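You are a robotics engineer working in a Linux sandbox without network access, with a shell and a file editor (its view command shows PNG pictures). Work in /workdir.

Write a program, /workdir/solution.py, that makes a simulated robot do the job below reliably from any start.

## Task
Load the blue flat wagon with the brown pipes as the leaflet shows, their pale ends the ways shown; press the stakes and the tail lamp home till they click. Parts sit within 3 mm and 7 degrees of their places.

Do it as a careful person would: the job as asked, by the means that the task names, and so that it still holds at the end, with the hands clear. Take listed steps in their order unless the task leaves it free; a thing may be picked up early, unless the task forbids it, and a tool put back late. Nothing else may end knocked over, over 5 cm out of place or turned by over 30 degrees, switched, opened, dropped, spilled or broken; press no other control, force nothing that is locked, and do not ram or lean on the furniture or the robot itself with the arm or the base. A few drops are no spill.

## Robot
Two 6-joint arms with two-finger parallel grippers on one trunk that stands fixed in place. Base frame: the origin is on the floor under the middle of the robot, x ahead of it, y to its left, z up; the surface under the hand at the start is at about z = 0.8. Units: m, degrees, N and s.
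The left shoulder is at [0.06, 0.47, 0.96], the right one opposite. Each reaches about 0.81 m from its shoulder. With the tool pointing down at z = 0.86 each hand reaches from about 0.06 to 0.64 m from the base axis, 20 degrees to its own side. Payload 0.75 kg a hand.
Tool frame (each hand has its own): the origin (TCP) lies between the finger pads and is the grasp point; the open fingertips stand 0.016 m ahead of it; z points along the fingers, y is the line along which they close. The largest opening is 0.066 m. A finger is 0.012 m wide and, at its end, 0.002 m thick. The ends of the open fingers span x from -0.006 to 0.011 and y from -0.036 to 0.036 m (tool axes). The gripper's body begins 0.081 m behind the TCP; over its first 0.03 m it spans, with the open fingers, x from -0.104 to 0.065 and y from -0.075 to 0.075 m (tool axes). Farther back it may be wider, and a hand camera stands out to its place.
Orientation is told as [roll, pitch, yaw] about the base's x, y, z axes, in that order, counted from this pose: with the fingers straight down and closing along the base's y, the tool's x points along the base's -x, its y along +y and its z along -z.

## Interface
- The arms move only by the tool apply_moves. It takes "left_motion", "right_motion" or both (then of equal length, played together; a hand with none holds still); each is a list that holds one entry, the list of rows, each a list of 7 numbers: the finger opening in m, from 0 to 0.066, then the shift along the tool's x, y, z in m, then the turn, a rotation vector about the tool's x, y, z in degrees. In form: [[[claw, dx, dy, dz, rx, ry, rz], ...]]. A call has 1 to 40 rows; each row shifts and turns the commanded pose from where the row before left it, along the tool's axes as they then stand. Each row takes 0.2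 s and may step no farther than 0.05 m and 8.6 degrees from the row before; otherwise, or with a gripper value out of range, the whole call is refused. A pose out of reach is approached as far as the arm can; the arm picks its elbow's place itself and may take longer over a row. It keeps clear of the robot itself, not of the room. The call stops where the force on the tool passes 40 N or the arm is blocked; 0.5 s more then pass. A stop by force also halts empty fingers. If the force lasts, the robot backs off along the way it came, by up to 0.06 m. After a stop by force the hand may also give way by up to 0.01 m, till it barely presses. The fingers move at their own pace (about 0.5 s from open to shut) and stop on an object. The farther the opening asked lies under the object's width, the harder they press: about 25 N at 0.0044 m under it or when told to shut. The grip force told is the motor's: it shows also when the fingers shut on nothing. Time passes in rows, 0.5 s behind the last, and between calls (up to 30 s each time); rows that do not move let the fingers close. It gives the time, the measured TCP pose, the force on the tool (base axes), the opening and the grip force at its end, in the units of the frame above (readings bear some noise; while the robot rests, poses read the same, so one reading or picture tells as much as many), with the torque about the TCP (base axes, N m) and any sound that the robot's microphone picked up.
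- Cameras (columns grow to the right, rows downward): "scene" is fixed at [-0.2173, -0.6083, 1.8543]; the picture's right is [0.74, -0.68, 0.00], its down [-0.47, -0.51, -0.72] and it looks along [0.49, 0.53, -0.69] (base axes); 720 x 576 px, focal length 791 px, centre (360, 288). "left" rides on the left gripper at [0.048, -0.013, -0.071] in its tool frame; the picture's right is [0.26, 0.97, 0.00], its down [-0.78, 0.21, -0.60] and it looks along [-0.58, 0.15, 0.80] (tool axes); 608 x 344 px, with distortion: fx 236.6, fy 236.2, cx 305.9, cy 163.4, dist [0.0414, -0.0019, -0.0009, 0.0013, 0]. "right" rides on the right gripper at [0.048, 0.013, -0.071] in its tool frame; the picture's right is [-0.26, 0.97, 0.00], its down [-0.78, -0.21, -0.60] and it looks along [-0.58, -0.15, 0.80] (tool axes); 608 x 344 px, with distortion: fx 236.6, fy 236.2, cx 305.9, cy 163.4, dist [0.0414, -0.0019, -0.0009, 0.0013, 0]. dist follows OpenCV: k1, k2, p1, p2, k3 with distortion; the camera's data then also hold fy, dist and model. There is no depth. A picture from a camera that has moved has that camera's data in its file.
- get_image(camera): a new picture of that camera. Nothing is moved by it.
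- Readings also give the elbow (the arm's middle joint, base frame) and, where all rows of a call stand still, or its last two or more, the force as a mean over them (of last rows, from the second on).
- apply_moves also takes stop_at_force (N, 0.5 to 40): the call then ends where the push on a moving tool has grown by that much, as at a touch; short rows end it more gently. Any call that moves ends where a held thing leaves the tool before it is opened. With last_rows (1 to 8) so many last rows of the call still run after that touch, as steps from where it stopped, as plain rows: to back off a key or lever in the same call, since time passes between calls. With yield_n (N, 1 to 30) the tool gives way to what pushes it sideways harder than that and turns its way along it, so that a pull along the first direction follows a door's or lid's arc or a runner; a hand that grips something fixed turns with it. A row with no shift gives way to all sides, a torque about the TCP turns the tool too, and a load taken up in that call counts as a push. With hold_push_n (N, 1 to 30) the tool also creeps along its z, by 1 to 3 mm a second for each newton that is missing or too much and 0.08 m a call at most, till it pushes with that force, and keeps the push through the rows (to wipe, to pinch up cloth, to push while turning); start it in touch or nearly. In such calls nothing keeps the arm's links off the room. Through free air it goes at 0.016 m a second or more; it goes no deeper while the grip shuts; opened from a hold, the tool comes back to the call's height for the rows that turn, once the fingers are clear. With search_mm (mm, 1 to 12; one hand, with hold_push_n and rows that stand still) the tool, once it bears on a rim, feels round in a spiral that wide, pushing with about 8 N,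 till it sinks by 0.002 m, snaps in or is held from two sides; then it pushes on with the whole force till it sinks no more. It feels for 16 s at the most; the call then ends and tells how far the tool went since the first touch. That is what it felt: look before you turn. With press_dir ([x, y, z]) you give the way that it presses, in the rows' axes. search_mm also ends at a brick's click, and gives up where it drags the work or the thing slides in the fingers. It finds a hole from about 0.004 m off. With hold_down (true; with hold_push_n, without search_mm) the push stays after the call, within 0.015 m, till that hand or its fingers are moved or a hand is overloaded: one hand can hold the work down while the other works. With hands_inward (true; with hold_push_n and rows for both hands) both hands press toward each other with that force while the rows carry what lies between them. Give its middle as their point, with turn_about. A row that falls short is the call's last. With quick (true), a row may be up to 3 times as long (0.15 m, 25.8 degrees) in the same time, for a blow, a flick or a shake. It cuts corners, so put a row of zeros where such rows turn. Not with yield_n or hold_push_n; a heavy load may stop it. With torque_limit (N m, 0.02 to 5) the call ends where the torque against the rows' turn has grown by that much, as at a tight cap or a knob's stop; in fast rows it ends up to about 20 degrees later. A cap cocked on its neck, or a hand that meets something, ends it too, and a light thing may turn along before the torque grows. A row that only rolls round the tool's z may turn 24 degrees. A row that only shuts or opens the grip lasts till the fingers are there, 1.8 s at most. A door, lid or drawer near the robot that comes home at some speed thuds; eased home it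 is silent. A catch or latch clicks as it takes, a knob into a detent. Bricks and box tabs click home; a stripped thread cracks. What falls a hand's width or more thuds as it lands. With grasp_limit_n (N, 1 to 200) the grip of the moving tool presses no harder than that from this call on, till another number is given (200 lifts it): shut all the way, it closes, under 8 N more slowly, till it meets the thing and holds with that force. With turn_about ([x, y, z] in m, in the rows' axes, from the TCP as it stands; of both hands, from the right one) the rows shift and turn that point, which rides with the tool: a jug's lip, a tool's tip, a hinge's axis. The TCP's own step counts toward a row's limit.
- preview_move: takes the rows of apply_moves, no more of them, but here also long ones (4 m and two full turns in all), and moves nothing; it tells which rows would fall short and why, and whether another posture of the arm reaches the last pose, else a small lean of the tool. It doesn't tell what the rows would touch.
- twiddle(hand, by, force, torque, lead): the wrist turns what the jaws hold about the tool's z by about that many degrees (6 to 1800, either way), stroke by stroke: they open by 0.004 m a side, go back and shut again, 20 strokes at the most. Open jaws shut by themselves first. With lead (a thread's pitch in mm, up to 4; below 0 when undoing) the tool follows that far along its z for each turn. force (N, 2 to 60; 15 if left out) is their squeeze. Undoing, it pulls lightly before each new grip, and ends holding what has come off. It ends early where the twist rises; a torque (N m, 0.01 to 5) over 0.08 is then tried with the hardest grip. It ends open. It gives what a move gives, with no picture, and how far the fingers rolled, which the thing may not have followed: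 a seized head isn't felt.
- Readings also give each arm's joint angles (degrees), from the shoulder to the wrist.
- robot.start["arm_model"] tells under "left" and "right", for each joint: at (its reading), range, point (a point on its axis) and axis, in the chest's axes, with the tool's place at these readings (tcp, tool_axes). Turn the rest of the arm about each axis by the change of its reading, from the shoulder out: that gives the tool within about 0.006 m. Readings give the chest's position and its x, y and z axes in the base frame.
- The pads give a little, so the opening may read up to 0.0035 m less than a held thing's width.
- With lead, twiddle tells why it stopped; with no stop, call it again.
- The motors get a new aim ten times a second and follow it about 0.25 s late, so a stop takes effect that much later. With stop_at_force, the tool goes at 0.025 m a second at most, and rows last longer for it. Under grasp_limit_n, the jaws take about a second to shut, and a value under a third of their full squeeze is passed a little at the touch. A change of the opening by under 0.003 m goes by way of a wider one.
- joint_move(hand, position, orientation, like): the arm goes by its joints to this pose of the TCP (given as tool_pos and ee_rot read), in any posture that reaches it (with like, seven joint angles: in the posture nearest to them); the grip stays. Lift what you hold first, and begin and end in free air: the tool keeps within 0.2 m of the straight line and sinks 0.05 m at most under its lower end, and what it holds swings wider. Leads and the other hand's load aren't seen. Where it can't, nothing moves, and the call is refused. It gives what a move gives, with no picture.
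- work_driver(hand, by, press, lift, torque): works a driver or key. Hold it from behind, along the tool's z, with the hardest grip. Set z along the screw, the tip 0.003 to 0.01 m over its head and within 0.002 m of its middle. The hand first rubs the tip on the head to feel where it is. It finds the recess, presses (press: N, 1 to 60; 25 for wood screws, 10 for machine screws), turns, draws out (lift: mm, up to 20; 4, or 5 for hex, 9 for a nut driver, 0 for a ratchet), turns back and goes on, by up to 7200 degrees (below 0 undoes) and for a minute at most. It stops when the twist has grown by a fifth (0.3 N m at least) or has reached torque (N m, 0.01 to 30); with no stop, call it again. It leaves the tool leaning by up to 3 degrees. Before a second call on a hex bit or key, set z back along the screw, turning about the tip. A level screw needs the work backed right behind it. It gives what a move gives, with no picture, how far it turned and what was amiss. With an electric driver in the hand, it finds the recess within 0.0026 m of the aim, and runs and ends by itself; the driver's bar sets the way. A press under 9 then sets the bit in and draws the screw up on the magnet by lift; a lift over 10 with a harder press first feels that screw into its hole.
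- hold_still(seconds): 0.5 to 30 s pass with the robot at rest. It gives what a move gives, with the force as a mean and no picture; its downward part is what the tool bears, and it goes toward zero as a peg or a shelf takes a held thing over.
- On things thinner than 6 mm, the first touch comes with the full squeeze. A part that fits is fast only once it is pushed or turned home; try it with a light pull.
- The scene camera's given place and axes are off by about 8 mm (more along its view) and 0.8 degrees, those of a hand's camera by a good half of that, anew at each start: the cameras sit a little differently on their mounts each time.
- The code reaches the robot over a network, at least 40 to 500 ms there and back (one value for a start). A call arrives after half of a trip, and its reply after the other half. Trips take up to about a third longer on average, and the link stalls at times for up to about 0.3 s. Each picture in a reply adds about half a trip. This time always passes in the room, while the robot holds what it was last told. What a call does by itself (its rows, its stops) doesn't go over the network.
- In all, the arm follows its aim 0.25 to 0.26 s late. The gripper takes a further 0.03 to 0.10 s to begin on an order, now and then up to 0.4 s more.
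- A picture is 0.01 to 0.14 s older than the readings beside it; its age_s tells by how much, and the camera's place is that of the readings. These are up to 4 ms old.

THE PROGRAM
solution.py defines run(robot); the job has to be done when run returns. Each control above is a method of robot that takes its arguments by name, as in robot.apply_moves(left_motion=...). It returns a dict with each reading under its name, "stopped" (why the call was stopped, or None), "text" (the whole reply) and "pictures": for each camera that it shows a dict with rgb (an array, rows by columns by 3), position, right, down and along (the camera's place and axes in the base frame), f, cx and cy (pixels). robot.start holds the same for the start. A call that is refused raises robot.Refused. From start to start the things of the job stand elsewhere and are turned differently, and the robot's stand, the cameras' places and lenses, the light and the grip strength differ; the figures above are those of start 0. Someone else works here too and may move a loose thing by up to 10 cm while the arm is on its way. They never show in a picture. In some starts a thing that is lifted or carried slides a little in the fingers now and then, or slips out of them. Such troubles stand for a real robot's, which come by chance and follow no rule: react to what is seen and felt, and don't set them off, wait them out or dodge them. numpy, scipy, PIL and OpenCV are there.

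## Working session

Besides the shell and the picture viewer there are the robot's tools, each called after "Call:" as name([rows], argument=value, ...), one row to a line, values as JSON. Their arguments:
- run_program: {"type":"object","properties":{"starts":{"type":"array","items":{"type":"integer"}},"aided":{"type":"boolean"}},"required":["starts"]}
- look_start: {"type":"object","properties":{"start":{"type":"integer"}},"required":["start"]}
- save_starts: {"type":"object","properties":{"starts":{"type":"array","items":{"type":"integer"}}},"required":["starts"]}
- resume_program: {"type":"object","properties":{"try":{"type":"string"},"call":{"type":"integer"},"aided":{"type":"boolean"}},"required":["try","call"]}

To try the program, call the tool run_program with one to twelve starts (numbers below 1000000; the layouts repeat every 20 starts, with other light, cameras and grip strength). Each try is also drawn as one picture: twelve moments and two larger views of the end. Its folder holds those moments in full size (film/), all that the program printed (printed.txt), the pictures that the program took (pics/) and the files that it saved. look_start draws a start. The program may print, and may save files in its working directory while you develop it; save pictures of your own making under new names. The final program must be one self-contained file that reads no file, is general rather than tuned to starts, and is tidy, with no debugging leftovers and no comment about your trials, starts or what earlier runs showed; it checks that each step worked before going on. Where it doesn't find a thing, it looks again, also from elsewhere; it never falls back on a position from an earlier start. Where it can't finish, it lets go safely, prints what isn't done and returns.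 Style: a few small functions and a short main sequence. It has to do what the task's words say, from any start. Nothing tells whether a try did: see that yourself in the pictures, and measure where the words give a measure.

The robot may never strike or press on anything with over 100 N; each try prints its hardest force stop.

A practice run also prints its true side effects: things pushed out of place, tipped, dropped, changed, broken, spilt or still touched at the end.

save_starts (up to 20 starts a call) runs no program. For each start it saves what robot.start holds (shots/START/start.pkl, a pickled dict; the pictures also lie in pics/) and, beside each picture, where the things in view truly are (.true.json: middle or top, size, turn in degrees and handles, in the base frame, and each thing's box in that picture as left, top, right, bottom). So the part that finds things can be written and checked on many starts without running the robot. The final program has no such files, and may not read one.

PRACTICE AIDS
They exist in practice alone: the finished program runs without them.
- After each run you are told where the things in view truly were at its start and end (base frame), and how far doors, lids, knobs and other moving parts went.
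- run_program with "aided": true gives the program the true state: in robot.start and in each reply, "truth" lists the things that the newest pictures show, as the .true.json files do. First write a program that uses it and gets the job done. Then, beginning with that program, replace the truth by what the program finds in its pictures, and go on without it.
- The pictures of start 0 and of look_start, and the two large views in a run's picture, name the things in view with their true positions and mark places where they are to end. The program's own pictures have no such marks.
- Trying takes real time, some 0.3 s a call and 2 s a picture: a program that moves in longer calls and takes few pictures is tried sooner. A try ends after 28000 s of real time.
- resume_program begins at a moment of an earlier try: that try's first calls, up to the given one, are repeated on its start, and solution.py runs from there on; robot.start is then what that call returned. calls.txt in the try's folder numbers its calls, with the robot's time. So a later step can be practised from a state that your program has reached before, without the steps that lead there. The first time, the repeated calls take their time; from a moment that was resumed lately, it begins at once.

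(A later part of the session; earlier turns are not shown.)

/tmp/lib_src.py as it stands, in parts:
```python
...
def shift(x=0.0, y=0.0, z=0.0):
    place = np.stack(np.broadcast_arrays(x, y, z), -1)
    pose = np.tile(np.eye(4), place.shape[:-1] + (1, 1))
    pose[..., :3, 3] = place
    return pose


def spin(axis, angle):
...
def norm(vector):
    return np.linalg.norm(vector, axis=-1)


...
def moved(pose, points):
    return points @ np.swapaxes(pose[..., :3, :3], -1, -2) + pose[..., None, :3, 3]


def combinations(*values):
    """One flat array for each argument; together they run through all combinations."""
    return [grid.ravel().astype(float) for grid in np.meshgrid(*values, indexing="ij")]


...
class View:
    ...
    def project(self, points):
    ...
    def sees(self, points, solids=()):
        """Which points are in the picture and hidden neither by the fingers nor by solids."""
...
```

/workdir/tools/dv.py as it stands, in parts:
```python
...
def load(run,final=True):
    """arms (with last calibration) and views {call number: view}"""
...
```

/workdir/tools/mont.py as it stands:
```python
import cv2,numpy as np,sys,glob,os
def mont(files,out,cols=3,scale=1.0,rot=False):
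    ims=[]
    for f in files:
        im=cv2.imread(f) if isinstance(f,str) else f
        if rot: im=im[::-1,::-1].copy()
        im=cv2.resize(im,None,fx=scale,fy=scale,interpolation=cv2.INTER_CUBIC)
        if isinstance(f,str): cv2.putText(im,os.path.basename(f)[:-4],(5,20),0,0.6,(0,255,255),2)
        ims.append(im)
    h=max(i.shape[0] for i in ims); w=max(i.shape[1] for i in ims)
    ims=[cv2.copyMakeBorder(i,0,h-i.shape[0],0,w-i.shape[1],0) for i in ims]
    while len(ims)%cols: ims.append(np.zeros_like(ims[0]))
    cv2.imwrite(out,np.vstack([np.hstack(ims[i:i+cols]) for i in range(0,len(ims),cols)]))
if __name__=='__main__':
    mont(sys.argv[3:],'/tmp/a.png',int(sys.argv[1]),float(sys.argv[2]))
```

```bash
cd /workdir; cat src/g_plan.py src/h_handle.py src/x_dev.py src/e6.py; cat dev/p1.py; cat dev/lg.sh; cat dev/ov.py; cat tools/dv.py
```

```text
# ---------------------------------------------------------------- choosing how to hold a part

OUT_OF_REACH = 1e3


@dataclass(eq=False)
class Spot:
    """Where a part is or is to go, and how far it rises straight up from there to come free."""
    pose: np.ndarray
    rise: float
    is_home: bool = False


def hold_costs(arm, kind):
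    """What speaks against each hold: the part far off balance, hidden from the camera or near the palm."""
    palm = arm.balls[arm.balls[:, 4] == 0]
    gap = (distance(moved(inv(kind.holds), palm[:, :3]), kind.solids, 60.0) - palm[:, 3]).min(1)
    pads = inv(kind.holds) @ (3.5, 0, 8, 1)
    sight = moved(kind.holds, kind.balls[[0, -1], :3]) - arm.mount[:3, 3]
    bearing = np.degrees(np.arctan2(-sight[..., 0], sight[..., 2]))
    hidden = np.clip(abs(bearing - 15) - 6, 0, 12).min(1) * (kind is STAKE)
    return OUT_OF_REACH * (gap < 4) + 0.03 * abs(pads[:, 0]) + 0.3 * abs(pads[:, 2]) + 0.5 * hidden


def reach_costs(arm, kind, spot, solids):
    """For each hold, how awkward the spot is to reach, and the part's best pose there."""
    poses = spot.pose @ kind.turns
    tools = poses[:, None] @ inv(kind.holds)
    q = arm.solve(np.stack([tools, tools @ shift(z=-15), tools @ shift(z=-32), shift(z=spot.rise) @ tools]))
    usable = ~np.isnan(q).any((0, 3)) & (tools[..., 2, 2] < -0.3)
    q = q[:, usable]
    centres, radii = arm.body(q, kind.width + (6 if spot.is_home else 10))
    gaps = distance(centres, solids, 60.0) - radii
    gaps -= np.clip(np.r_[10 - arm.balls[:, 2], np.full(11, 200)] / 30, 0, 8)
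    bend, wrist = q[..., 2].min(0), q[..., 4].min(0)
    costs = np.full(usable.shape, OUT_OF_REACH)
    costs[usable] = (OUT_OF_REACH * (gaps.min((0, 2)) < 0.3) + np.exp(-np.clip(gaps, 0, 20) / 2).sum(2).max(0) / 2
                     + np.square(np.maximum(60 - bend, 0) / 15) + np.square(np.maximum(30 - wrist, 0) / 12)
                     + np.square(q[0, :, 3] / 70) + np.square(q[0, :, 5] / 150)
                     + np.square(np.degrees(np.arccos(-tools[usable][:, 2, 2])) / 45))
    return costs.min(0), poses[costs.argmin(0)]


@dataclass(eq=False)
class Move:
    cost: float
    arm: Arm
    part: Part
    hold: np.ndarray
    source: Spot
    target: Spot


def best_move(arms, part, sources, targets):
    """The cheapest way for one arm, from each arm's reach at both spots."""
    moves = []
    for arm, (source, (pick, picks)), (target, (place, places)) in zip(arms, sources, targets):
        costs = pick + place + hold_costs(arm, part.kind)
        best = costs.argmin()
        moves.append(Move(costs[best], arm, part, part.kind.holds[best], Spot(picks[best], source.rise),
                          Spot(places[best], target.rise, target.is_home)))
    return min(moves, key=lambda move: move.cost)


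def layovers(kind, solids):
    """Free places on the board where a part can be put down and taken up anew."""
    if kind is PIPE:
        poses = (shift(*np.transpose(CRADLES), 16)[:, None] @ spin("z", np.array([90, -90]))).reshape(-1, 4, 4)
    else:
        x, y, yaw = combinations((-135, -100), (-90, -30, 30), (0, 45, 90, 135) if kind is SADDLE else 0)
        poses = shift(x, y) @ spin("z", yaw) @ kind.rests[0]
    others = [solid for solid in solids if solid.pose[2, 3] + solid.extent[2] > 10.5]
    gaps = (distance(moved(poses, kind.balls[:, :3]), others) - kind.balls[:, 3]).min(1)
    return [Spot(pose, 20) for pose in poses[gaps > (4 if kind is PIPE else 10)]] if kind is not STAKE else []


def plan(arms, parts, home, solids_without):
    """The best first move that takes one of the parts home, directly or by way of a layover."""
    kind = parts[0].kind

    def reaches(spot, part):
        return [(spot, reach_costs(arm, kind, spot, solids_without(part))) for arm in arms]

    at_home = reaches(home, None)
    at_parts = [reaches(Spot(part.pose, 25), part) for part in parts]
    options = [(move.cost, move) for part, at_part in zip(parts, at_parts)
               for move in [best_move(arms, part, at_part, at_home)]]
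    if min(cost for cost, _ in options) > 12:
        for part, at_part in zip(parts, at_parts):
            for spot in layovers(kind, solids_without(part)):
                at_spot = reaches(spot, part)
                first = best_move(arms, part, at_part, at_spot)
                options.append((first.cost + best_move(arms, part, at_spot, at_home).cost + 2, first))
    cost, move = min(options, key=lambda option: option[0])
    if cost >= OUT_OF_REACH:
        raise Setback(f"no {kind.name} can be brought to its place")
    return move


def leaflet():
    """The leaflet's steps: the kind of part and where it goes."""
    steps = [(STAKE, Spot(shift(x, y, 92) @ UPRIGHT, 20, True)) for x, y in SOCKETS]
    for layer, pale_way in enumerate((-90, 90, -90)):
        height = 68 + 27 * layer
        steps += [(PIPE, Spot(shift(x, 0, height) @ spin("z", pale_way), 150 - height, True)) for x in (19, -19)]
        if layer < 2:
            steps += [(SADDLE, Spot(shift(0, y, height + 16.5), 128 - height, True)) for y in (-42, 42)]
    return steps + [(LAMP, Spot(shift(*PIN, DECK + 13) @ UPRIGHT, 20, True))]


# ---------------------------------------------------------------- taking and placing

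PADS = shift(3.5, 0, 8)


def glide(arm, tool, step=4.0, **options):
    """Takes the tool to a pose along a straight line."""
    path = straight(arm, arm.tool(), tool, step)
    if np.isnan(path).any():
        raise Setback("the place is out of reach")
    return arm.follow(path, **options)


def settle(arm, tool, points, tolerance):
    """Corrects the tool's pose until points that ride with it are where they should be."""
    for _ in range(5):
        error = norm(moved(arm.tool(), points) - moved(tool, points)).max()
        if error < tolerance:
            break
        glide(arm, tool)
    note("settled", error)  # DBG


def grip(arm, opening):
    arm.opening = opening
    arm.send(np.array([arm.aim] * 3))


def take(move, solids):
    """Looks at the part from close by, grips it and lifts it."""
    arm, part = move.arm, move.part
    seen = Part(part.kind, move.source.pose)
    tool = seen.pose @ inv(move.hold)
    for opening, back in itertools.product((WIDE_OPEN, part.kind.width + 10), (90, 70, 50, 32)):
        arm.opening = arm.width = opening
        q = arm.solve(tool @ shift(z=-back))
        if not np.isnan(q[0]) and clearance(arm, q, solids + part.solids()) > 6:
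            break
    travel(arm, q, solids + part.solids())
    fit = fit_part([arm.look()], seen, shift(*seen.pose[:3, 3]), (2, 2, 0.7, 0.7, 0.7, 2), solids)
    note("before", part.kind.name, opening, back, (fit.pose - seen.pose)[:3, 3], fit.share, fit.seen)  # DBG
    if fit.share < 0.4:
        raise Setback(f"the {part.kind.name} is not where it was")
    tool = fit.pose @ inv(move.hold)
    grip(arm, part.kind.width + 10)
    glide(arm, tool @ shift(z=-25), 12)
    glide(arm, tool)
    settle(arm, tool, PADS[None, :3, 3], 1.2)
    grip(arm, 0)
    note("gripped", arm.width, arm.reply[arm.name + "_finger_force"], arm.force)  # DBG
    arm.hold = inv(arm.tool()) @ fit.pose
    arm.load = Part(part.kind, arm.hold)
    glide(arm, shift(z=move.source.rise) @ arm.tool(), 6)
    note("lifted", arm.width, arm.force)  # DBG


def sight(arm, solids, blurs, stakes):
    """Sees how the load sits in the fingers; returns where the wagon seems to be from here."""
    view = arm.look()
    tool = arm.tool(view.q)
    held = Part(arm.load.kind, tool @ arm.hold)
    arm.locate(view, [arm.side])
    fit = fit_part([view], held, tool @ PADS, (1, 0.3, 1, 0.4, 1.5, 0.4), solids, blurs)
    note("inhand", untwist(inv(PADS) @ inv(tool) @ fit.pose @ inv(arm.hold) @ PADS), fit.share, fit.seen, fit.thinning)  # DBG
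    arm.load.pose, held.pose = inv(tool) @ fit.pose, fit.pose
    arm.locate(view)
    wagon = fit_wagon(view, solids + held.solids(), (1, 1, 1, 0.3, 0.3, 0.3), blurs=FINE, stakes=stakes)
    note("local", untwist(wagon.pose), wagon.support, wagon.share)  # DBG
    note("overlay", view.number, held.kind.name, held.pose, wagon.pose)  # DBG
    return wagon.pose

# ---------------------------------------------------------------- development only
import pickle, time, traceback
NOTES = []
LOGFILE = None
CURRENT = {}
def fmt(x):
    if isinstance(x, (np.ndarray, list, tuple)) and np.asarray(x).dtype != object and np.asarray(x).dtype.kind in 'fi':
        return '[' + ' '.join('%.2f' % v for v in np.ravel(x)) + ']'
    return '%.2f' % x if isinstance(x, (float, np.floating)) else str(x)
def note(kind, *a):
    global LOGFILE
    if LOGFILE is None: LOGFILE = open('log.txt', 'w'); CURRENT['pkl'] = open('notes.pkl', 'wb')
    rb = CURRENT.get('robot')
    if kind == 'view':
        v = a[1]; v.number = rb.n
        rec = (kind, a[0], dict(rgb=v.rgb, q=v.q, width=v.width, pose=v.pose, n=rb.n, truth=rb.truth, **v.lens)); a = (a[0], v.pose[:3, 3], v.pose[:3, 2])
    else: rec = (kind, *a)
    try: pickle.dump(rec, CURRENT['pkl']); CURRENT['pkl'].flush()
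    except Exception: pass
    if kind not in ('mount', 'overlay') and (kind != 'follow' or a[-1]):
        LOGFILE.write('%d %.0f %s %s\n' % (rb.n if rb else 0, rb.t if rb else 0, kind, ' '.join(fmt(x) for x in a))); LOGFILE.flush()
class Spy:
    def __init__(self, robot):
        self.robot, self.start, self.Refused, self.n, self.t, self.truth = robot, robot.start, robot.Refused, 0, 0, robot.start.get('truth')
        CURRENT['robot'] = self
    def __getattr__(self, name):
        def call(**k):
            r = getattr(self.robot, name)(**k); self.n += 1; self.t = r.get('time', self.t); self.truth = r.get('truth', self.truth)
            odd = {key: v for key, v in r.items() if not key.startswith(('left', 'right', 'chest')) and key not in ('text', 'pictures', 'truth', 'time') and v}
            if odd: note('reply', name, odd, [l for l in r['text'].split('\n') if not l.startswith(('left_', 'right_', 'chest', 'time', 'left joints', 'right joints'))])
            return r
        return call
def setup(robot):
    left, right = arms = Arm(robot, "left"), Arm(robot, "right")
    fixed = FIXTURES + WAGON
    solids = fixed + [box((-160, -120), (80, 240), (0, 85)), box((-200, 110), (-320, 400), (0, 32))]
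    left.take_command(); right.take_command(); rest(right, []); maps = []
    for arm, other, count, spots in ((left, right, 8, [(-125, -70, 0), (-125, 60, 0), (-135, 200, 0), (-135, 340, 0), (80, 30, 0), (80, -80, 0)]), (right, left, 6, [(-115, -226, 0), (25, -226, 0)])):
        views = calibrate(arm, find_wagon(arm, other), solids, count)
        views += [v for p in spots for v in [look_at(arm, p, 230, solids)] if v]
        for v in views: arm.locate(v)
        tint = board_tint(views); maps += [ColourMap(v, tint, fixed) for v in views]
        rest(arm, solids)
    ground = np.stack(combinations(np.arange(-195, 150, 3), np.arange(-330, 560, 3), 0), -1)
    ground = ground[distance(ground + 5 * Z, fixed) > 0]
    return arms, [p for k in KINDS for p in search_parts(maps, k, k.count, ground, fixed)]
def run(robot):
    robot = Spy(robot)
    try:
        arms, parts = setup(robot); done = []
        a = arms[0]; d = np.array([1, 1, -1, 1, 1, 1.])
        for i in range(14):
            a.aim = a.aim + 0.4 * d * (1 if i < 7 else -1); pose = links(a.side, a.aim)[2]
            turn = Rotation.from_matrix(pose[:3, :3] * (-1, 1, -1)).as_euler("xyz", degrees=True)
            a.read(robot.joint_move(hand=a.name, orientation=turn.tolist(), position=((pose[:3, 3] + a.shoulder) / 1000).tolist())); note("jm", a.q - a.aim)
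        sol = lambda p: FIXTURES + WAGON + [x for o in parts + done if o is not p for x in o.solids()]
        for kind, home in leaflet()[:12]:
            m = plan(arms, [p for p in parts if p.kind is kind], home, sol); arm = m.arm
            for a in arms:
                if a is not arm: rest(a, sol(None))
            note("PLAN", kind.name, arm.name, m.cost, m.target.is_home, untwist(m.hold))
            S = sol(m.part); take(m, S); goal = m.target.pose
            entry = {STAKE: 11, PIPE: 0, SADDLE: 132 + 6 - goal[2, 3]}[kind]; stakes = [p for p in done if p.kind is STAKE]
            travel(arm, arm.solve(shift(z=m.target.rise) @ goal @ inv(arm.load.pose)), S)
            W = sight(arm, S, COARSE, stakes)
            tool = lambda h, a=(0, 0): W @ shift(*a, h) @ goal @ inv(arm.load.pose)
            off = lambda: (inv(W) @ arm.tool() @ arm.load.pose - goal)[:3, 3]
            def down(h, a=(0, 0), touching=True, step=2):
                st = glide(arm, tool(h, a), step, touching=touching); note("down", h, a, off(), arm.force); return off()[2]
            if entry:
                for a in [(0, 0), (0, 0), (0, 0), (1, 0), (-1, 0), (0, 1), (0, -1)]:
                    down(entry + 5, a, False); W = sight(arm, S, COARSE, stakes); down(entry + 2, a, False)
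                    if down(entry - 6, a, step=1) < entry - 3: break
                    sight(arm, S, COARSE, stakes)
                else: raise Setback("not in")
            for h in [3, -1, -4, -7]:
                if down(h) - h > 4 or arm.reply.get('heard'): break
            sight(arm, S, COARSE, stakes)
            glide(arm, arm.tool(), touching=True)
            grip(arm, kind.width + 6); arm.load = None
            glide(arm, arm.tool() @ shift(z=-32)); grip(arm, 40); arm.look()
            m.part.pose = goal; parts.remove(m.part); done.append(m.part)
        for a in arms: rest(a, sol(None))
    except Exception:
        print(traceback.format_exc())
    print(robot.t, robot.n)
import sys; sys.path.insert(0,'/workdir/tools'); sys.path.insert(0,'/workdir/dev')
from d2 import *
for s in map(int,sys.argv[1:]):
    arms=[Arm(Stub(s),h) for h in('left','right')]
    for a in arms: a.errors[:3]=a.shoulder-origin(s)
    parts=[Part(KN[n],true_pose(n,c,y)) for n,c,y,t in true_parts(s)]; done=[]; t0=time.time(); L=[]
    sol=lambda p: FIXTURES+WAGON+[x for o in parts+done if o is not p for x in o.solids()]
    for kind,home in leaflet():
        for k in range(3):
            ps=[p for p in parts if p.kind is kind]
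            if not ps: L.append(kind.name+' missing'); break
            try: m=plan(arms,ps,home,sol)
            except Setback as e: L.append(kind.name+' FAIL'); done.append(Part(kind,home.pose)); break
            tl=lambda sp: np.degrees(np.arccos(-(sp.pose@inv(m.hold))[2,2]))
            L.append('%s%s %s %.0f s%.0f t%.0f/%.0f'%(kind.name[:2],'' if m.target.is_home else '~',m.arm.name[0],m.cost,(inv(m.hold)@(3.5,0,8,1))[0],tl(m.source),tl(m.target)))
            m.part.pose=m.target.pose
            if m.target.is_home: parts.remove(m.part); done.append(m.part); break
    print(s,'%.0fs'%(time.time()-t0),' | '.join(L))
#!/bin/bash
# lg.sh run [from] [to]: compact log
awk -v a=${2:-0} -v b=${3:-99999} '$1>=a && $1<=b' /workdir/runs/$1/log.txt | grep -Ev "${X:- (view|wagon|calibrated|search|fingers|settled|lifted) }" | sed -E "s/apply_moves \{'heard': '([a-z ]*)'\}.*/\1/; s/([0-9]\.[0-9])0\b/\1/g; s/\.0\b//g; s/\b0\././g; s/ None//; s/^([0-9]+) [0-9]+ /\1 /" | cut -c1-${W:-150}
import sys; sys.path.insert(0,'/workdir/tools'); sys.path.insert(0,'/workdir/dev')
from d2 import *
# ov.py run cols zoom [x0 y0 x1 y1] -- n n n
run=sys.argv[1]; cols=int(sys.argv[2]); k=float(sys.argv[3]); i=sys.argv.index('--'); bx=list(map(int,sys.argv[4:i])) or [0,0,608,344]
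A,V,N=load(run); O={r[1]:r for r in N if r[0]=='overlay'}; ims=[]
for n in map(int,sys.argv[i+1:]):
    v=V[n]; v.pose=v.pose0; im=cv2.resize(v.rgb[:,:,::-1],None,fx=k,fy=k,interpolation=cv2.INTER_CUBIC)
    if n in O:
        _,_,name,pose,W=O[n]; p=Part(KN[name],pose); r=int(k>2.9)
        dots(v,p.edges(v,[],np.eye(4))[0][:,:3],im,k,r=r)
        if W is not None: P=moved(W,WAGON_OUTLINE[:,:3]); dots(v,P[v.sees(P,WAGON+p.solids())],im,k,(255,0,255),r)
    ims.append(label(im[int(bx[1]*k):int(bx[3]*k),int(bx[0]*k):int(bx[2]*k)].copy(),n))
mont(ims,'/tmp/a.png',cols)
import sys,pickle,glob,os,time
sys.path.insert(0,'/workdir/tools')
from mont import mont
src=''.join(open(f).read() for f in sorted(glob.glob('/workdir/src/[a-w]_*.py')))
def note(*a): pass
exec(compile(src,'/tmp/lib_src.py','exec')); open('/tmp/lib_src.py','w').write(src)
np.set_printoptions(suppress=True,linewidth=200,precision=2)
Wm={0:(.492,.096),1:(.492,.096),4:(.492,.096),6:(.492,.096),7:(.492,.096),12:(.492,.096),18:(.492,.096),2:(.542,.146),15:(.542,.146),3:(.442,.096),5:(.442,.096),9:(.442,.096),10:(.442,.096),16:(.442,.096),8:(.542,.196),11:(.592,.096),13:(.542,.096),14:(.442,.146),19:(.442,.146),17:(.492,.146)}
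def origin(s): return np.r_[Wm[s%20],.814]*1000
def notes(run):
    out=[]; f=open(f'/workdir/runs/{run}/notes.pkl','rb')
    while True:
        try: out.append(pickle.load(f))
        except EOFError: return out
class Stub:
    def __init__(s,n): s.start=pickle.load(open(f'/workdir/shots/{n%20}/start.pkl','rb'))
def mkview(d):
    v=View(d,d['q'],d['width']); v.pose=d['pose']; v.n=d['n']; v.truth=d['truth']; return v
def load(run,final=True):
    """arms (with last calibration) and views {call number: view}"""
    s=int(run.split('start')[1]); A={h:Arm(Stub(s),h) for h in('left','right')}; V={}; N=notes(run)
    for r in N:
        if r[0]=='calibrated': A[r[1]].errors=r[2]
        if r[0]=='mount': A[r[1]].mount=r[2]
        if r[0]=='view':
            v=mkview(r[2]); v.arm=r[1]; V[v.n]=v; v.pose0=v.pose
    for v in V.values():
        A[v.arm].locate(v)
        if not final: v.pose=v.pose0
    return A,V,N
def dots(v,pts,im=None,k=2,col=(0,255,0),r=1):
    if im is None: im=cv2.resize(v.rgb[:,:,::-1],None,fx=k,fy=k,interpolation=cv2.INTER_CUBIC)
    for u in v.project(np.reshape(pts,(-1,3))):
        if abs(u).max()<3000: cv2.circle(im,tuple(((u+.5)*k-.5).round().astype(int).tolist()),r,col,-1)
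    return im
def wire(v,solids,im=None,k=2,col=(0,255,0)):
    if im is None: im=cv2.resize(v.rgb[:,:,::-1],None,fx=k,fy=k,interpolation=cv2.INTER_CUBIC)
    for s in solids:
        L=[]; t=np.linspace(-1,1,24)
        if s.is_round:
            for z in(-1,1): L.append(np.c_[np.cos(t*np.pi),np.sin(t*np.pi),t*0+z])
            for a,b in((1,0),(0,1),(-1,0),(0,-1)): L.append(np.c_[t*0+a,t*0+b,t])
        else:
            for i in range(3):
                for a in(-1,1):
                    for b in(-1,1): L.append(np.roll(np.c_[t,t*0+a,t*0+b],i,1))
        for l in L:
            P=moved(s.pose,l*s.half); c=(P-v.pose[:3,3])@v.pose[:3,:3]; P=P[(c[:,2]>10)&(norm(c[:,:2])<2*c[:,2])]
            if len(P)>1: cv2.polylines(im,[((v.project(P)+.5)*k-.5).round().astype(np.int32)],False,col,1)
    return im
def label(im,t): cv2.putText(im,str(t),(5,20),0,0.6,(0,255,255),2); return im
from truth import things
def true_parts(s,L=None):
    out=[]
    for t in (L or things(s%20)):
        k=t['name'].split()[-1]
        if k in('pipe','stake','saddle','lamp') and 'centre' in t: out.append((k,np.array(t['centre'])*1000-origin(s),t['yaw']+90*(k=='saddle'),t))
    return out
```

```bash
cd /workdir; ls runs/012_start3 runs/012_start3/film shots shots/0; ls start0/pics; wc -l tools/*.py
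```

```text
runs/012_start3:
calls.txt
film
film.png
log.txt
notes.pkl
pics
printed.txt
solution.py

runs/012_start3/film:
00_0s.png
01_31s.png
02_58s.png
03_95s.png
04_126s.png
05_163s.png
06_192s.png
07_248s.png
08_321s.png
09_406s.png
10_479s.png
11_563s.png

shots:
0
1
10
11
12
13
14
15
16
17
18
19
2
3
4
5
6
7
8
9

shots/0:
pics
start.pkl
000_left.json
000_left.png
000_right.json
000_right.png
000_scene.json
000_scene.png
  58 tools/dv.py
  32 tools/leaf.py
  15 tools/mont.py
   1 tools/sim.py
  21 tools/truth.py
 127 total
```

View /workdir/runs/012_start3/film.png

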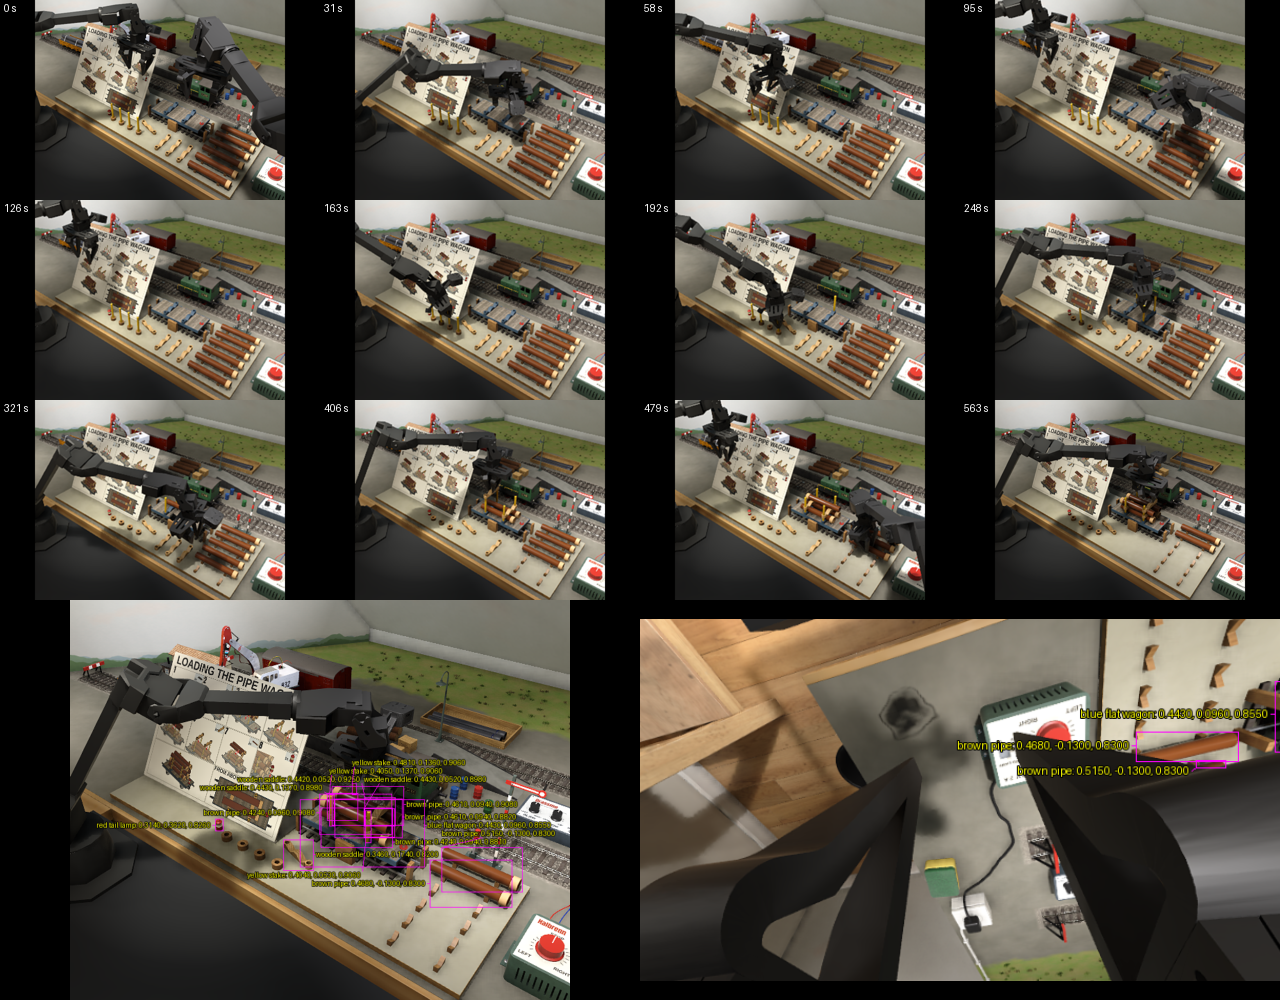

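```bash
cd /workdir; dev/lg.sh 012_start3 130 400 | head -190; cat dev/d2.py | head -30
```

```text
130 down 3 [0 0] [.53 -.43 2.12] [.1 -.3 1.7]
131 reply snap
131 down -1 [0 0] [.32 -.25 -.38] [-1.4 -.5 2.9]
132 inhand [-.07 -.01 .44 -.24 -.52 .03] .66 .52 .44
132 local [.57 -.1 .04 .24 -.02 -.23] 144.82 .6
137 PLAN stake left .05 True [3.5 0 8 0 90 0]
139 before stake 66 90 [.25 -.64 .01] .6 1
143 gripped 6.8 32.8 [.8 .6 4.2]
146 inhand [-.34 -.15 -.29 -.16 -.41 0] .69 .68 .36
146 local [.38 -.25 -.05 .08 -.06 -.38] 131.34 .51
147 down 16 [0 0] [.36 .1 15.11] [-4 2.9 -.1]
148 inhand [.09 -.47 .05 .42 .71 -0] .66 .69 .06
148 local [.49 -.32 .07 .08 -.02 -.41] 128.43 .48
149 down 13 [0 0] [-.28 .42 11.48] [4.4 -3.1 .1]
150 down 5 [0 0] [-.52 -.14 4.36] [-2.1 0 1.9]
151 down 3 [0 0] [-.31 -.14 2.36] [-.3 .7 1.4]
152 reply snap
152 down -1 [0 0] [-.52 .14 -.84] [.6 .5 3.1]
153 inhand [-.73 -.31 -.48 .07 -1.44 -0] .68 .48 -.22
153 local [.51 -.24 .09 .12 .02 -.39] 111.88 .39
158 PLAN pipe left 5.13 True [26.99 0 -.55 -0 -160 -0]
160 before pipe 66 90 [1.18 .44 -.03] .7 .56
164 gripped 20.8 32.7 [-2 9 0]
167 inhand [.01 .22 -1.13 -.1 1.03 -.26] .57 .42 -.45
167 local [.66 .83 .61 .15 -.05 -.08] 132.66 .65
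169 down 3 [0 0] [-.93 .18 2.12] [1.3 -.4 2.3]
170 down -1 [0 0] [-.3 -1.05 .7] [-6 3 2.4]
171 down -4 [0 0] [-.1 -1.21 .23] [1 -.4 10.3]
172 inhand [.48 .33 -.86 -.08 1.75 -.21] .62 .42 -.44
172 local [.72 .06 .27 0 -.04 -.35] 68.21 .46
177 PLAN pipe left 2.92 True [-61.5 0 19.46 -0 -170 -0]
179 before pipe 66 90 [.76 1.25 -.34] .69 1
185 gripped 21.1 32.9 [-2.2 3.7 .4]
188 inhand [.17 -.36 .71 -.13 -.21 -.77] .5 .95 -.63
188 local [.51 -.23 .03 .05 -.06 -.25] 169 .58
189 down 3 [0 0] [-.54 -.1 .61] [-.4 -.6 2.3]
190 down -1 [0 0] [.56 -.33 -.47] [-2.2 1.6 8]
191 down -4 [0 0] [.77 -.72 -1.01] [-1.3 2 11.9]
192 down -7 [0 0] [1.09 -1.18 -1.76] [-1.1 3.4 11.8]
193 inhand [.09 -.4 -.2 -.08 -4.8 -.45] .46 .75 -.47
193 local [.45 -.05 .36 .07 .08 -.31] 91.91 .51
198 PLAN saddle left 2.81 True [3.5 0 11.5 -0 -160 -0]
200 before saddle 66 90 [-.21 -.4 .06] .73 .83
208 gripped 12.7 33.2 [-1 2.4 .2]
211 inhand [-.84 -.83 -.83 .18 .16 -.17] .52 .72 -.2
211 local [.31 -.15 .3 .19 .03 -.17] 159.82 .6
212 down 58.5 [0 0] [.45 .31 58.09] [3 -3 1.1]
213 inhand [-.6 -.93 -1.26 .18 .3 -.21] .53 .72 -.3
213 local [.04 -.31 .39 .14 .08 -.2] 166.96 .6
214 down 55.5 [0 0] [-.16 .2 54.79] [3.3 -3.5 1.2]
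215 down 47.5 [0 0] [-.26 .38 46.09] [1.4 .2 1.7]
216 down 3 [0 0] [-.19 -.61 3.8] [-.3 .4 7.1]
217 down -1 [0 0] [.23 -.79 3.53] [-2.1 -.2 11.3]
218 inhand [-.83 -.65 .6 -.05 .29 .01] .39 .5 -.72
218 local [.56 -.3 -.2 .21 .1 -.21] 154.42 .58
223 PLAN saddle left 2.29 True [3.5 0 11.5 -0 -175 -0]
225 before saddle 66 90 [.64 -.31 .14] .73 .78
231 gripped 12.7 33.2 [-3 5.7 .6]
234 inhand [1.19 -1.16 -.12 .3 -2.86 .31] .52 .67 -.2
234 local [.38 -.26 .1 .08 -.03 -.18] 123.58 .53
235 down 58.5 [0 0] [-.5 1.1 55.33] [-4.9 3.5 -1.4]
236 inhand [-.56 -.95 .04 .19 -.41 .19] .52 .71 -.4
236 local [.2 .56 .05 .07 .05 -.25] 132.1 .55
237 down 55.5 [0 0] [.88 .71 54.84] [5 -4.5 .8]
238 down 47.5 [0 0] [.53 .12 49.66] [1.3 -1.4 1.1]
239 down 3 [0 0] [.3 -.71 2.81] [1.2 -.7 4.8]
240 down -1 [0 0] [.55 -1.2 2.83] [3.3 -3.3 1.3]
241 down -4 [0 0] [.75 -1.31 2.63] [-4.2 2.9 9.1]
242 inhand [-.18 -.83 1.51 .11 -.84 -.15] .37 .51 -.14
242 local [.43 -.13 -.13 .11 -.05 -.32] 124.36 .49
248 PLAN pipe right 4.75 True [65.52 0 30.57 0 -20 0]
250 before pipe 66 90 [-.26 .39 -.02] .73 .39
254 gripped 21.1 32.5 [.8 4.9 7.9]
258 inhand [-.15 .51 1.07 -.08 -.04 .28] .63 .33 .09
258 local [.93 -.74 -.09 -.07 -.14 -.34] 88.66 .54
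259 down 3 [0 0] [.84 -1.15 2.12] [-.5 .1 1.3]
260 down -1 [0 0] [.03 .06 .09] [-.8 -1.8 4.4]
261 down -4 [0 0] [-.1 .17 .2] [-.8 -.1 5]
262 inhand [.21 .44 .95 -.16 1.45 .5] .59 .34 -.02
262 local [.56 .44 -.41 .02 .21 -.29] 102.02 .53
267 PLAN pipe right 3.95 True [3.5 0 8 -0 -160 -0]
269 before pipe 66 90 [.14 .55 -.09] .7 .7
277 gripped 20.8 32.5 [5.1 5.6 -.7]
281 inhand [-.46 .3 -.51 -.19 .9 -.48] .42 .52 .1
281 local [.53 .55 .28 .04 -.01 -.33] 65.29 .51
282 down 3 [0 0] [1.16 .4 1.73] [.5 2.8 3.6]
283 down -1 [0 0] [.99 .48 1.82] [4.6 7 -.4]
284 down -4 [0 0] [.32 1.47 1.15] [2 7 2.4]
285 inhand [.07 .26 .39 -.09 .21 -.21] .44 .41 .19
285 local [.82 1.09 -.51 .04 .12 -.28] 103.14 .64
291 PLAN saddle left 2.99 True [3.5 0 13 -0 -160 -0]
293 before saddle 66 90 [.52 -.3 .13] .73 .83
302 gripped 13 33.3 [2.1 -4.5 -.1]
305 inhand [-.63 -1.17 .64 .3 -1.29 .12] .39 .73 .1
305 local [.31 .73 -.05 .44 .03 .15] 80.26 .66
306 down 31.5 [0 0] [-.13 .35 30.75] [-5.1 5.7 -.9]
307 inhand [-.96 -1.05 1.76 .27 -2.05 0] .43 .74 .29
307 local [.42 .95 -.09 .42 -.04 .04] 90.95 .64
308 down 28.5 [0 0] [.73 .72 29.32] [1.6 -3 1.3]
309 down 20.5 [0 0] [1.16 .46 24.45] [1.8 -2.8 2.1]
310 inhand [-.71 -1.22 .65 .2 -1.35 .03] .42 .73 .16
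310 local [.32 .09 .41 .16 .14 -.13] 86.21 .62
311 down 31.5 [0 0] [1.16 .61 32.35] [1.2 -1.1 -2.1]
312 inhand [-.78 -1.04 1.69 .28 -2.32 .01] .42 .74 .33
312 local [.31 .21 .32 .16 .07 -.13] 87.62 .63
313 down 28.5 [0 0] [.45 .53 28.29] [-2.5 4.7 .1]
314 down 20.5 [0 0] [.99 .02 24.12] [5.2 -5.8 1.9]
315 inhand [-.31 -1.27 -.57 .23 -.84 .22] .43 .74 .03
315 local [.25 -.1 .32 .09 .16 -.15] 86.19 .59
316 down 31.5 [0 0] [1.16 .35 31.19] [5.5 -7.2 1.3]
317 inhand [-.6 -1.23 .59 .27 -1.73 .09] .42 .74 .1
317 local [.18 -.13 .13 .22 .07 -.07] 78.42 .63
318 down 28.5 [0 0] [.08 .47 27.68] [-4.3 5.1 -1.4]
319 down 20.5 [0 0] [.47 .42 18.47] [1.3 .2 1.4]
320 down 3 [0 0] [.48 1.61 2.27] [-.7 2.6 1]
321 down -1 [0 0] [.73 .38 1.11] [.5 -1.4 8.6]
322 down -4 [0 0] [.95 .22 1.03] [-1.6 -1.6 10.1]
323 inhand [-.3 -1.32 .87 .26 -3.13 -.37] .42 .52 -.36
323 local [.57 -.37 -.21 .06 .21 -.11] 105.31 .54
import sys; sys.path.insert(0,'/workdir/tools')
from dv import *
KN={k.name:k for k in KINDS}
def true_pose(name,c,yaw):
    if name in('stake','lamp'): return shift(*c)@UPRIGHT
    return shift(*c)@spin('z',yaw)
def crop(v,pose,k,half,zoom,over=True):
    u=v.project(pose[:3,3]); im=cv2.resize(v.rgb[:,:,::-1],None,fx=zoom,fy=zoom,interpolation=cv2.INTER_CUBIC)
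    if over:
        e=k.outline((inv(pose)@v.pose)[:3,3]); P=moved(pose,e[:,:3]); P=P[v.sees(P,[s.at(pose) for s in k.solids])]
        dots(v,P,im,zoom,r=0)
    im=cv2.copyMakeBorder(im,*[half*zoom]*4,0); x,y=(u*zoom).astype(int)
    return im[y:y+2*half*zoom,x:x+2*half*zoom]
if __name__=='__main__':
    A,V,N=load('008_start0')
    mont([label(cv2.resize(V[n].rgb[:,:,::-1],None,fx=1,fy=1),n) for n in (25,27,29,31,33,37,123,125,127)],'/tmp/a.png',3)
```

```bash
cd /workdir; cat tools/leaf.py; ls pics /tmp/*.png | head -40; cat tools/truth.py; cat runs/012_start3/printed.txt | tail -5; cat runs/012_start3/calls.txt | sed -n '1,5p;128,136p'
```

```text
import cv2,numpy as np,pickle
ref=cv2.imread('/workdir/shots/2/pics/000_scene.png')
src=np.float32([[18/3.4,568/3.4+160],[1037/3.4,50/3.4+160],[1330/3.4,720/3.4+160],[505/3.4,1414/3.4+160]])
W,H=720,500
Hr=cv2.getPerspectiveTransform(src,np.float32([[0,0],[W,0],[W,H],[0,H]]))
R=cv2.warpPerspective(ref,Hr,(W,H),flags=cv2.INTER_CUBIC)
sift=cv2.SIFT_create()
def feats(im):
    return sift.detectAndCompute(cv2.cvtColor(im,cv2.COLOR_BGR2GRAY),None)
import sys; sys.path.insert(0,'/workdir/tools')
from truth import things
def off(s):
    p=[t['centre'] for t in things(s) if t['name']=='brown pipe']; p.sort(); return np.array([p[0][0],p[0][1],0])
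def cam(s): return pickle.load(open(f'/workdir/shots/{s}/start.pkl','rb'))['pictures']['scene']
def ray(c,uv): return c['along']+c['right']*(uv[0]-c['cx'])/c['f']+c['down']*(uv[1]-c['cy'])/c['f']
def proj(c,P):
    d=P-c['position']; return np.stack([c['cx']+c['f']*(d@c['right'])/(d@c['along']),c['cy']+c['f']*(d@c['down'])/(d@c['along'])],-1)
c=cam(2)
b=[c['position']+ray(c,u)*(0.814-c['position'][2])/ray(c,u)[2] for u in src[2:]]
print(b)
# top corners: same y as the bottom ones
t=[c['position']+ray(c,u)*(y-c['position'][1])/ray(c,u)[1] for u,y in zip(src[:2],(b[1][1],b[0][1]))]
print(t, off(2))
P=np.array(t+b)-off(2)
out=[]
for s in range(20):
    c=cam(s); im=c['rgb'][:,:,::-1]
    uv=proj(c,P+off(s)).astype(np.float32)
    Hs=cv2.getPerspectiveTransform(uv,np.float32([[0,0],[W,0],[W,H],[0,H]]))
    o=cv2.warpPerspective(im,Hs,(W,H),flags=cv2.INTER_CUBIC); cv2.putText(o,str(s),(5,490),0,1,(0,0,255),2); out.append(o)
sel=[1,4,8,11,13,15,17,18,14]
cv2.imwrite('/tmp/a.png',np.vstack([np.hstack([out[i] for i in sel[k*3:k*3+3]]) for k in range(3)]))
/tmp/a.png
/tmp/b.png
/tmp/m0.png
/tmp/m1.png
/tmp/m2.png
/tmp/m3.png
/tmp/m4.png

pics:
import json,glob,itertools,pickle,sys
def things(s):
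    seen=set(); L=[]
    for c in ['scene','left','right']:
        for t in json.load(open(f'/workdir/shots/{s}/pics/000_{c}.true.json'))['things']:
            k=(t['name'],tuple(t.get('centre',t.get('top',[]))))
            if k not in seen:
                seen.add(k); L.append(t)
    return L
if __name__=='__main__':
  for s in range(3,20):
    L=things(s)
    st=pickle.load(open(f'/workdir/shots/{s}/start.pkl','rb'))
    print('== start',s, st['left_tool_pos'],st['right_tool_pos'],st['chest position'],st['pictures']['scene']['position'],st['pictures']['scene']['f'], st['arm_model']['left']['point'][1])
    for t in L:
        if 'size' not in t: print('   ??',t)
    L=[t for t in L if 'size' in t]
    L.sort(key=lambda t:(t['name'],t['centre']))
    for n,g in itertools.groupby(L,key=lambda t:t['name']):
        g=list(g)
        print('  ',n[-6:],' | '.join('%.3f %.3f %.3f y%.0f'%(*t['centre'],t['yaw']) for t in (g if 'sad' in n else g[:1])), len(g))
  File "solution.py", line 1038, in plan
    raise Setback(f"no {kind.name} can be brought to its place")
<run_path>.Setback: no saddle can be brought to its place

563.4 328
1 0.8 s joint_move
2 1.5 s joint_move
3 4.7 s apply_moves
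4 5.0 s get_image
5 7.2 s apply_moves
128 237.2 s apply_moves
129 239.9 s apply_moves
130 240.7 s apply_moves
131 241.7 s apply_moves
132 241.7 s get_image
133 242.6 s apply_moves
134 243.9 s apply_moves
135 246.3 s apply_moves
136 247.7 s apply_moves
```

```bash
cd /workdir; cat > dev/l3.py <<'E'
import sys; sys.path.insert(0,'/workdir/tools')
from dv import *
best=[]
L=shift(-19,342,128)@spin('y',30)
for run in sorted(os.listdir('/workdir/runs')):
    if not run.startswith(('008','009','01')): continue
    try: A,V,N=load(run)
    except Exception as e: continue
    for n,v in V.items():
        P=moved(L,np.stack(combinations(-2,np.linspace(-150,150,7),np.linspace(-140,-40,5)),-1))
        s=v.sees(P); d=norm(P-v.pose[:3,3])
        best.append(((s/d**2).sum()*1e4,run,n,v))
best.sort(key=lambda t:-t[0]); print([b[:3] for b in best[:6]])
ims=[]
for b in best[:4]:
    v=b[3]; y,z=np.meshgrid(np.linspace(213,-213,640),np.linspace(151,-151,454))
    P=moved(L,np.stack([y*0-2,y,z],-1).reshape(-1,3)); u=v.project(P).reshape(454,640,2).astype(np.float32)
    ims.append(cv2.remap(v.rgb[:,:,::-1],u,None,cv2.INTER_CUBIC))
mont(ims,'/tmp/a.png',2)
E
python dev/l3.py; ls runs/002_start2/pics runs/003_start3/pics | head -50
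```

```text
[(np.float64(7.437059159923164), '008_start0', 31), (np.float64(7.394383485736379), '008_start8', 31), (np.float64(6.850995980430888), '012_start4', 31), (np.float64(6.842647651498851), '011_start4', 31), (np.float64(6.370884062203126), '008_start11', 31), (np.float64(6.250015151648362), '008_start13', 32)]
runs/002_start2/pics:
000_left.json
000_left.png
000_right.json
000_right.png
000_scene.json
000_scene.png

runs/003_start3/pics:
000_left.json
000_left.png
000_right.json
000_right.png
000_scene.json
000_scene.png
008_left.json
008_left.png
010_left.json
010_left.png
012_left.json
012_left.png
014_left.json
014_left.png
017_left.json
017_left.png
019_left.json
019_left.png
021_left.json
021_left.png
023_left.json
023_left.png
026_left.json
026_left.png
028_left.json
028_left.png
030_left.json
030_left.png
033_left.json
033_left.png
035_left.json
035_left.png
037_left.json
037_left.png
040_left.json
040_left.png
042_left.json
042_left.png
044_left.json
044_left.png
046_left.json
```

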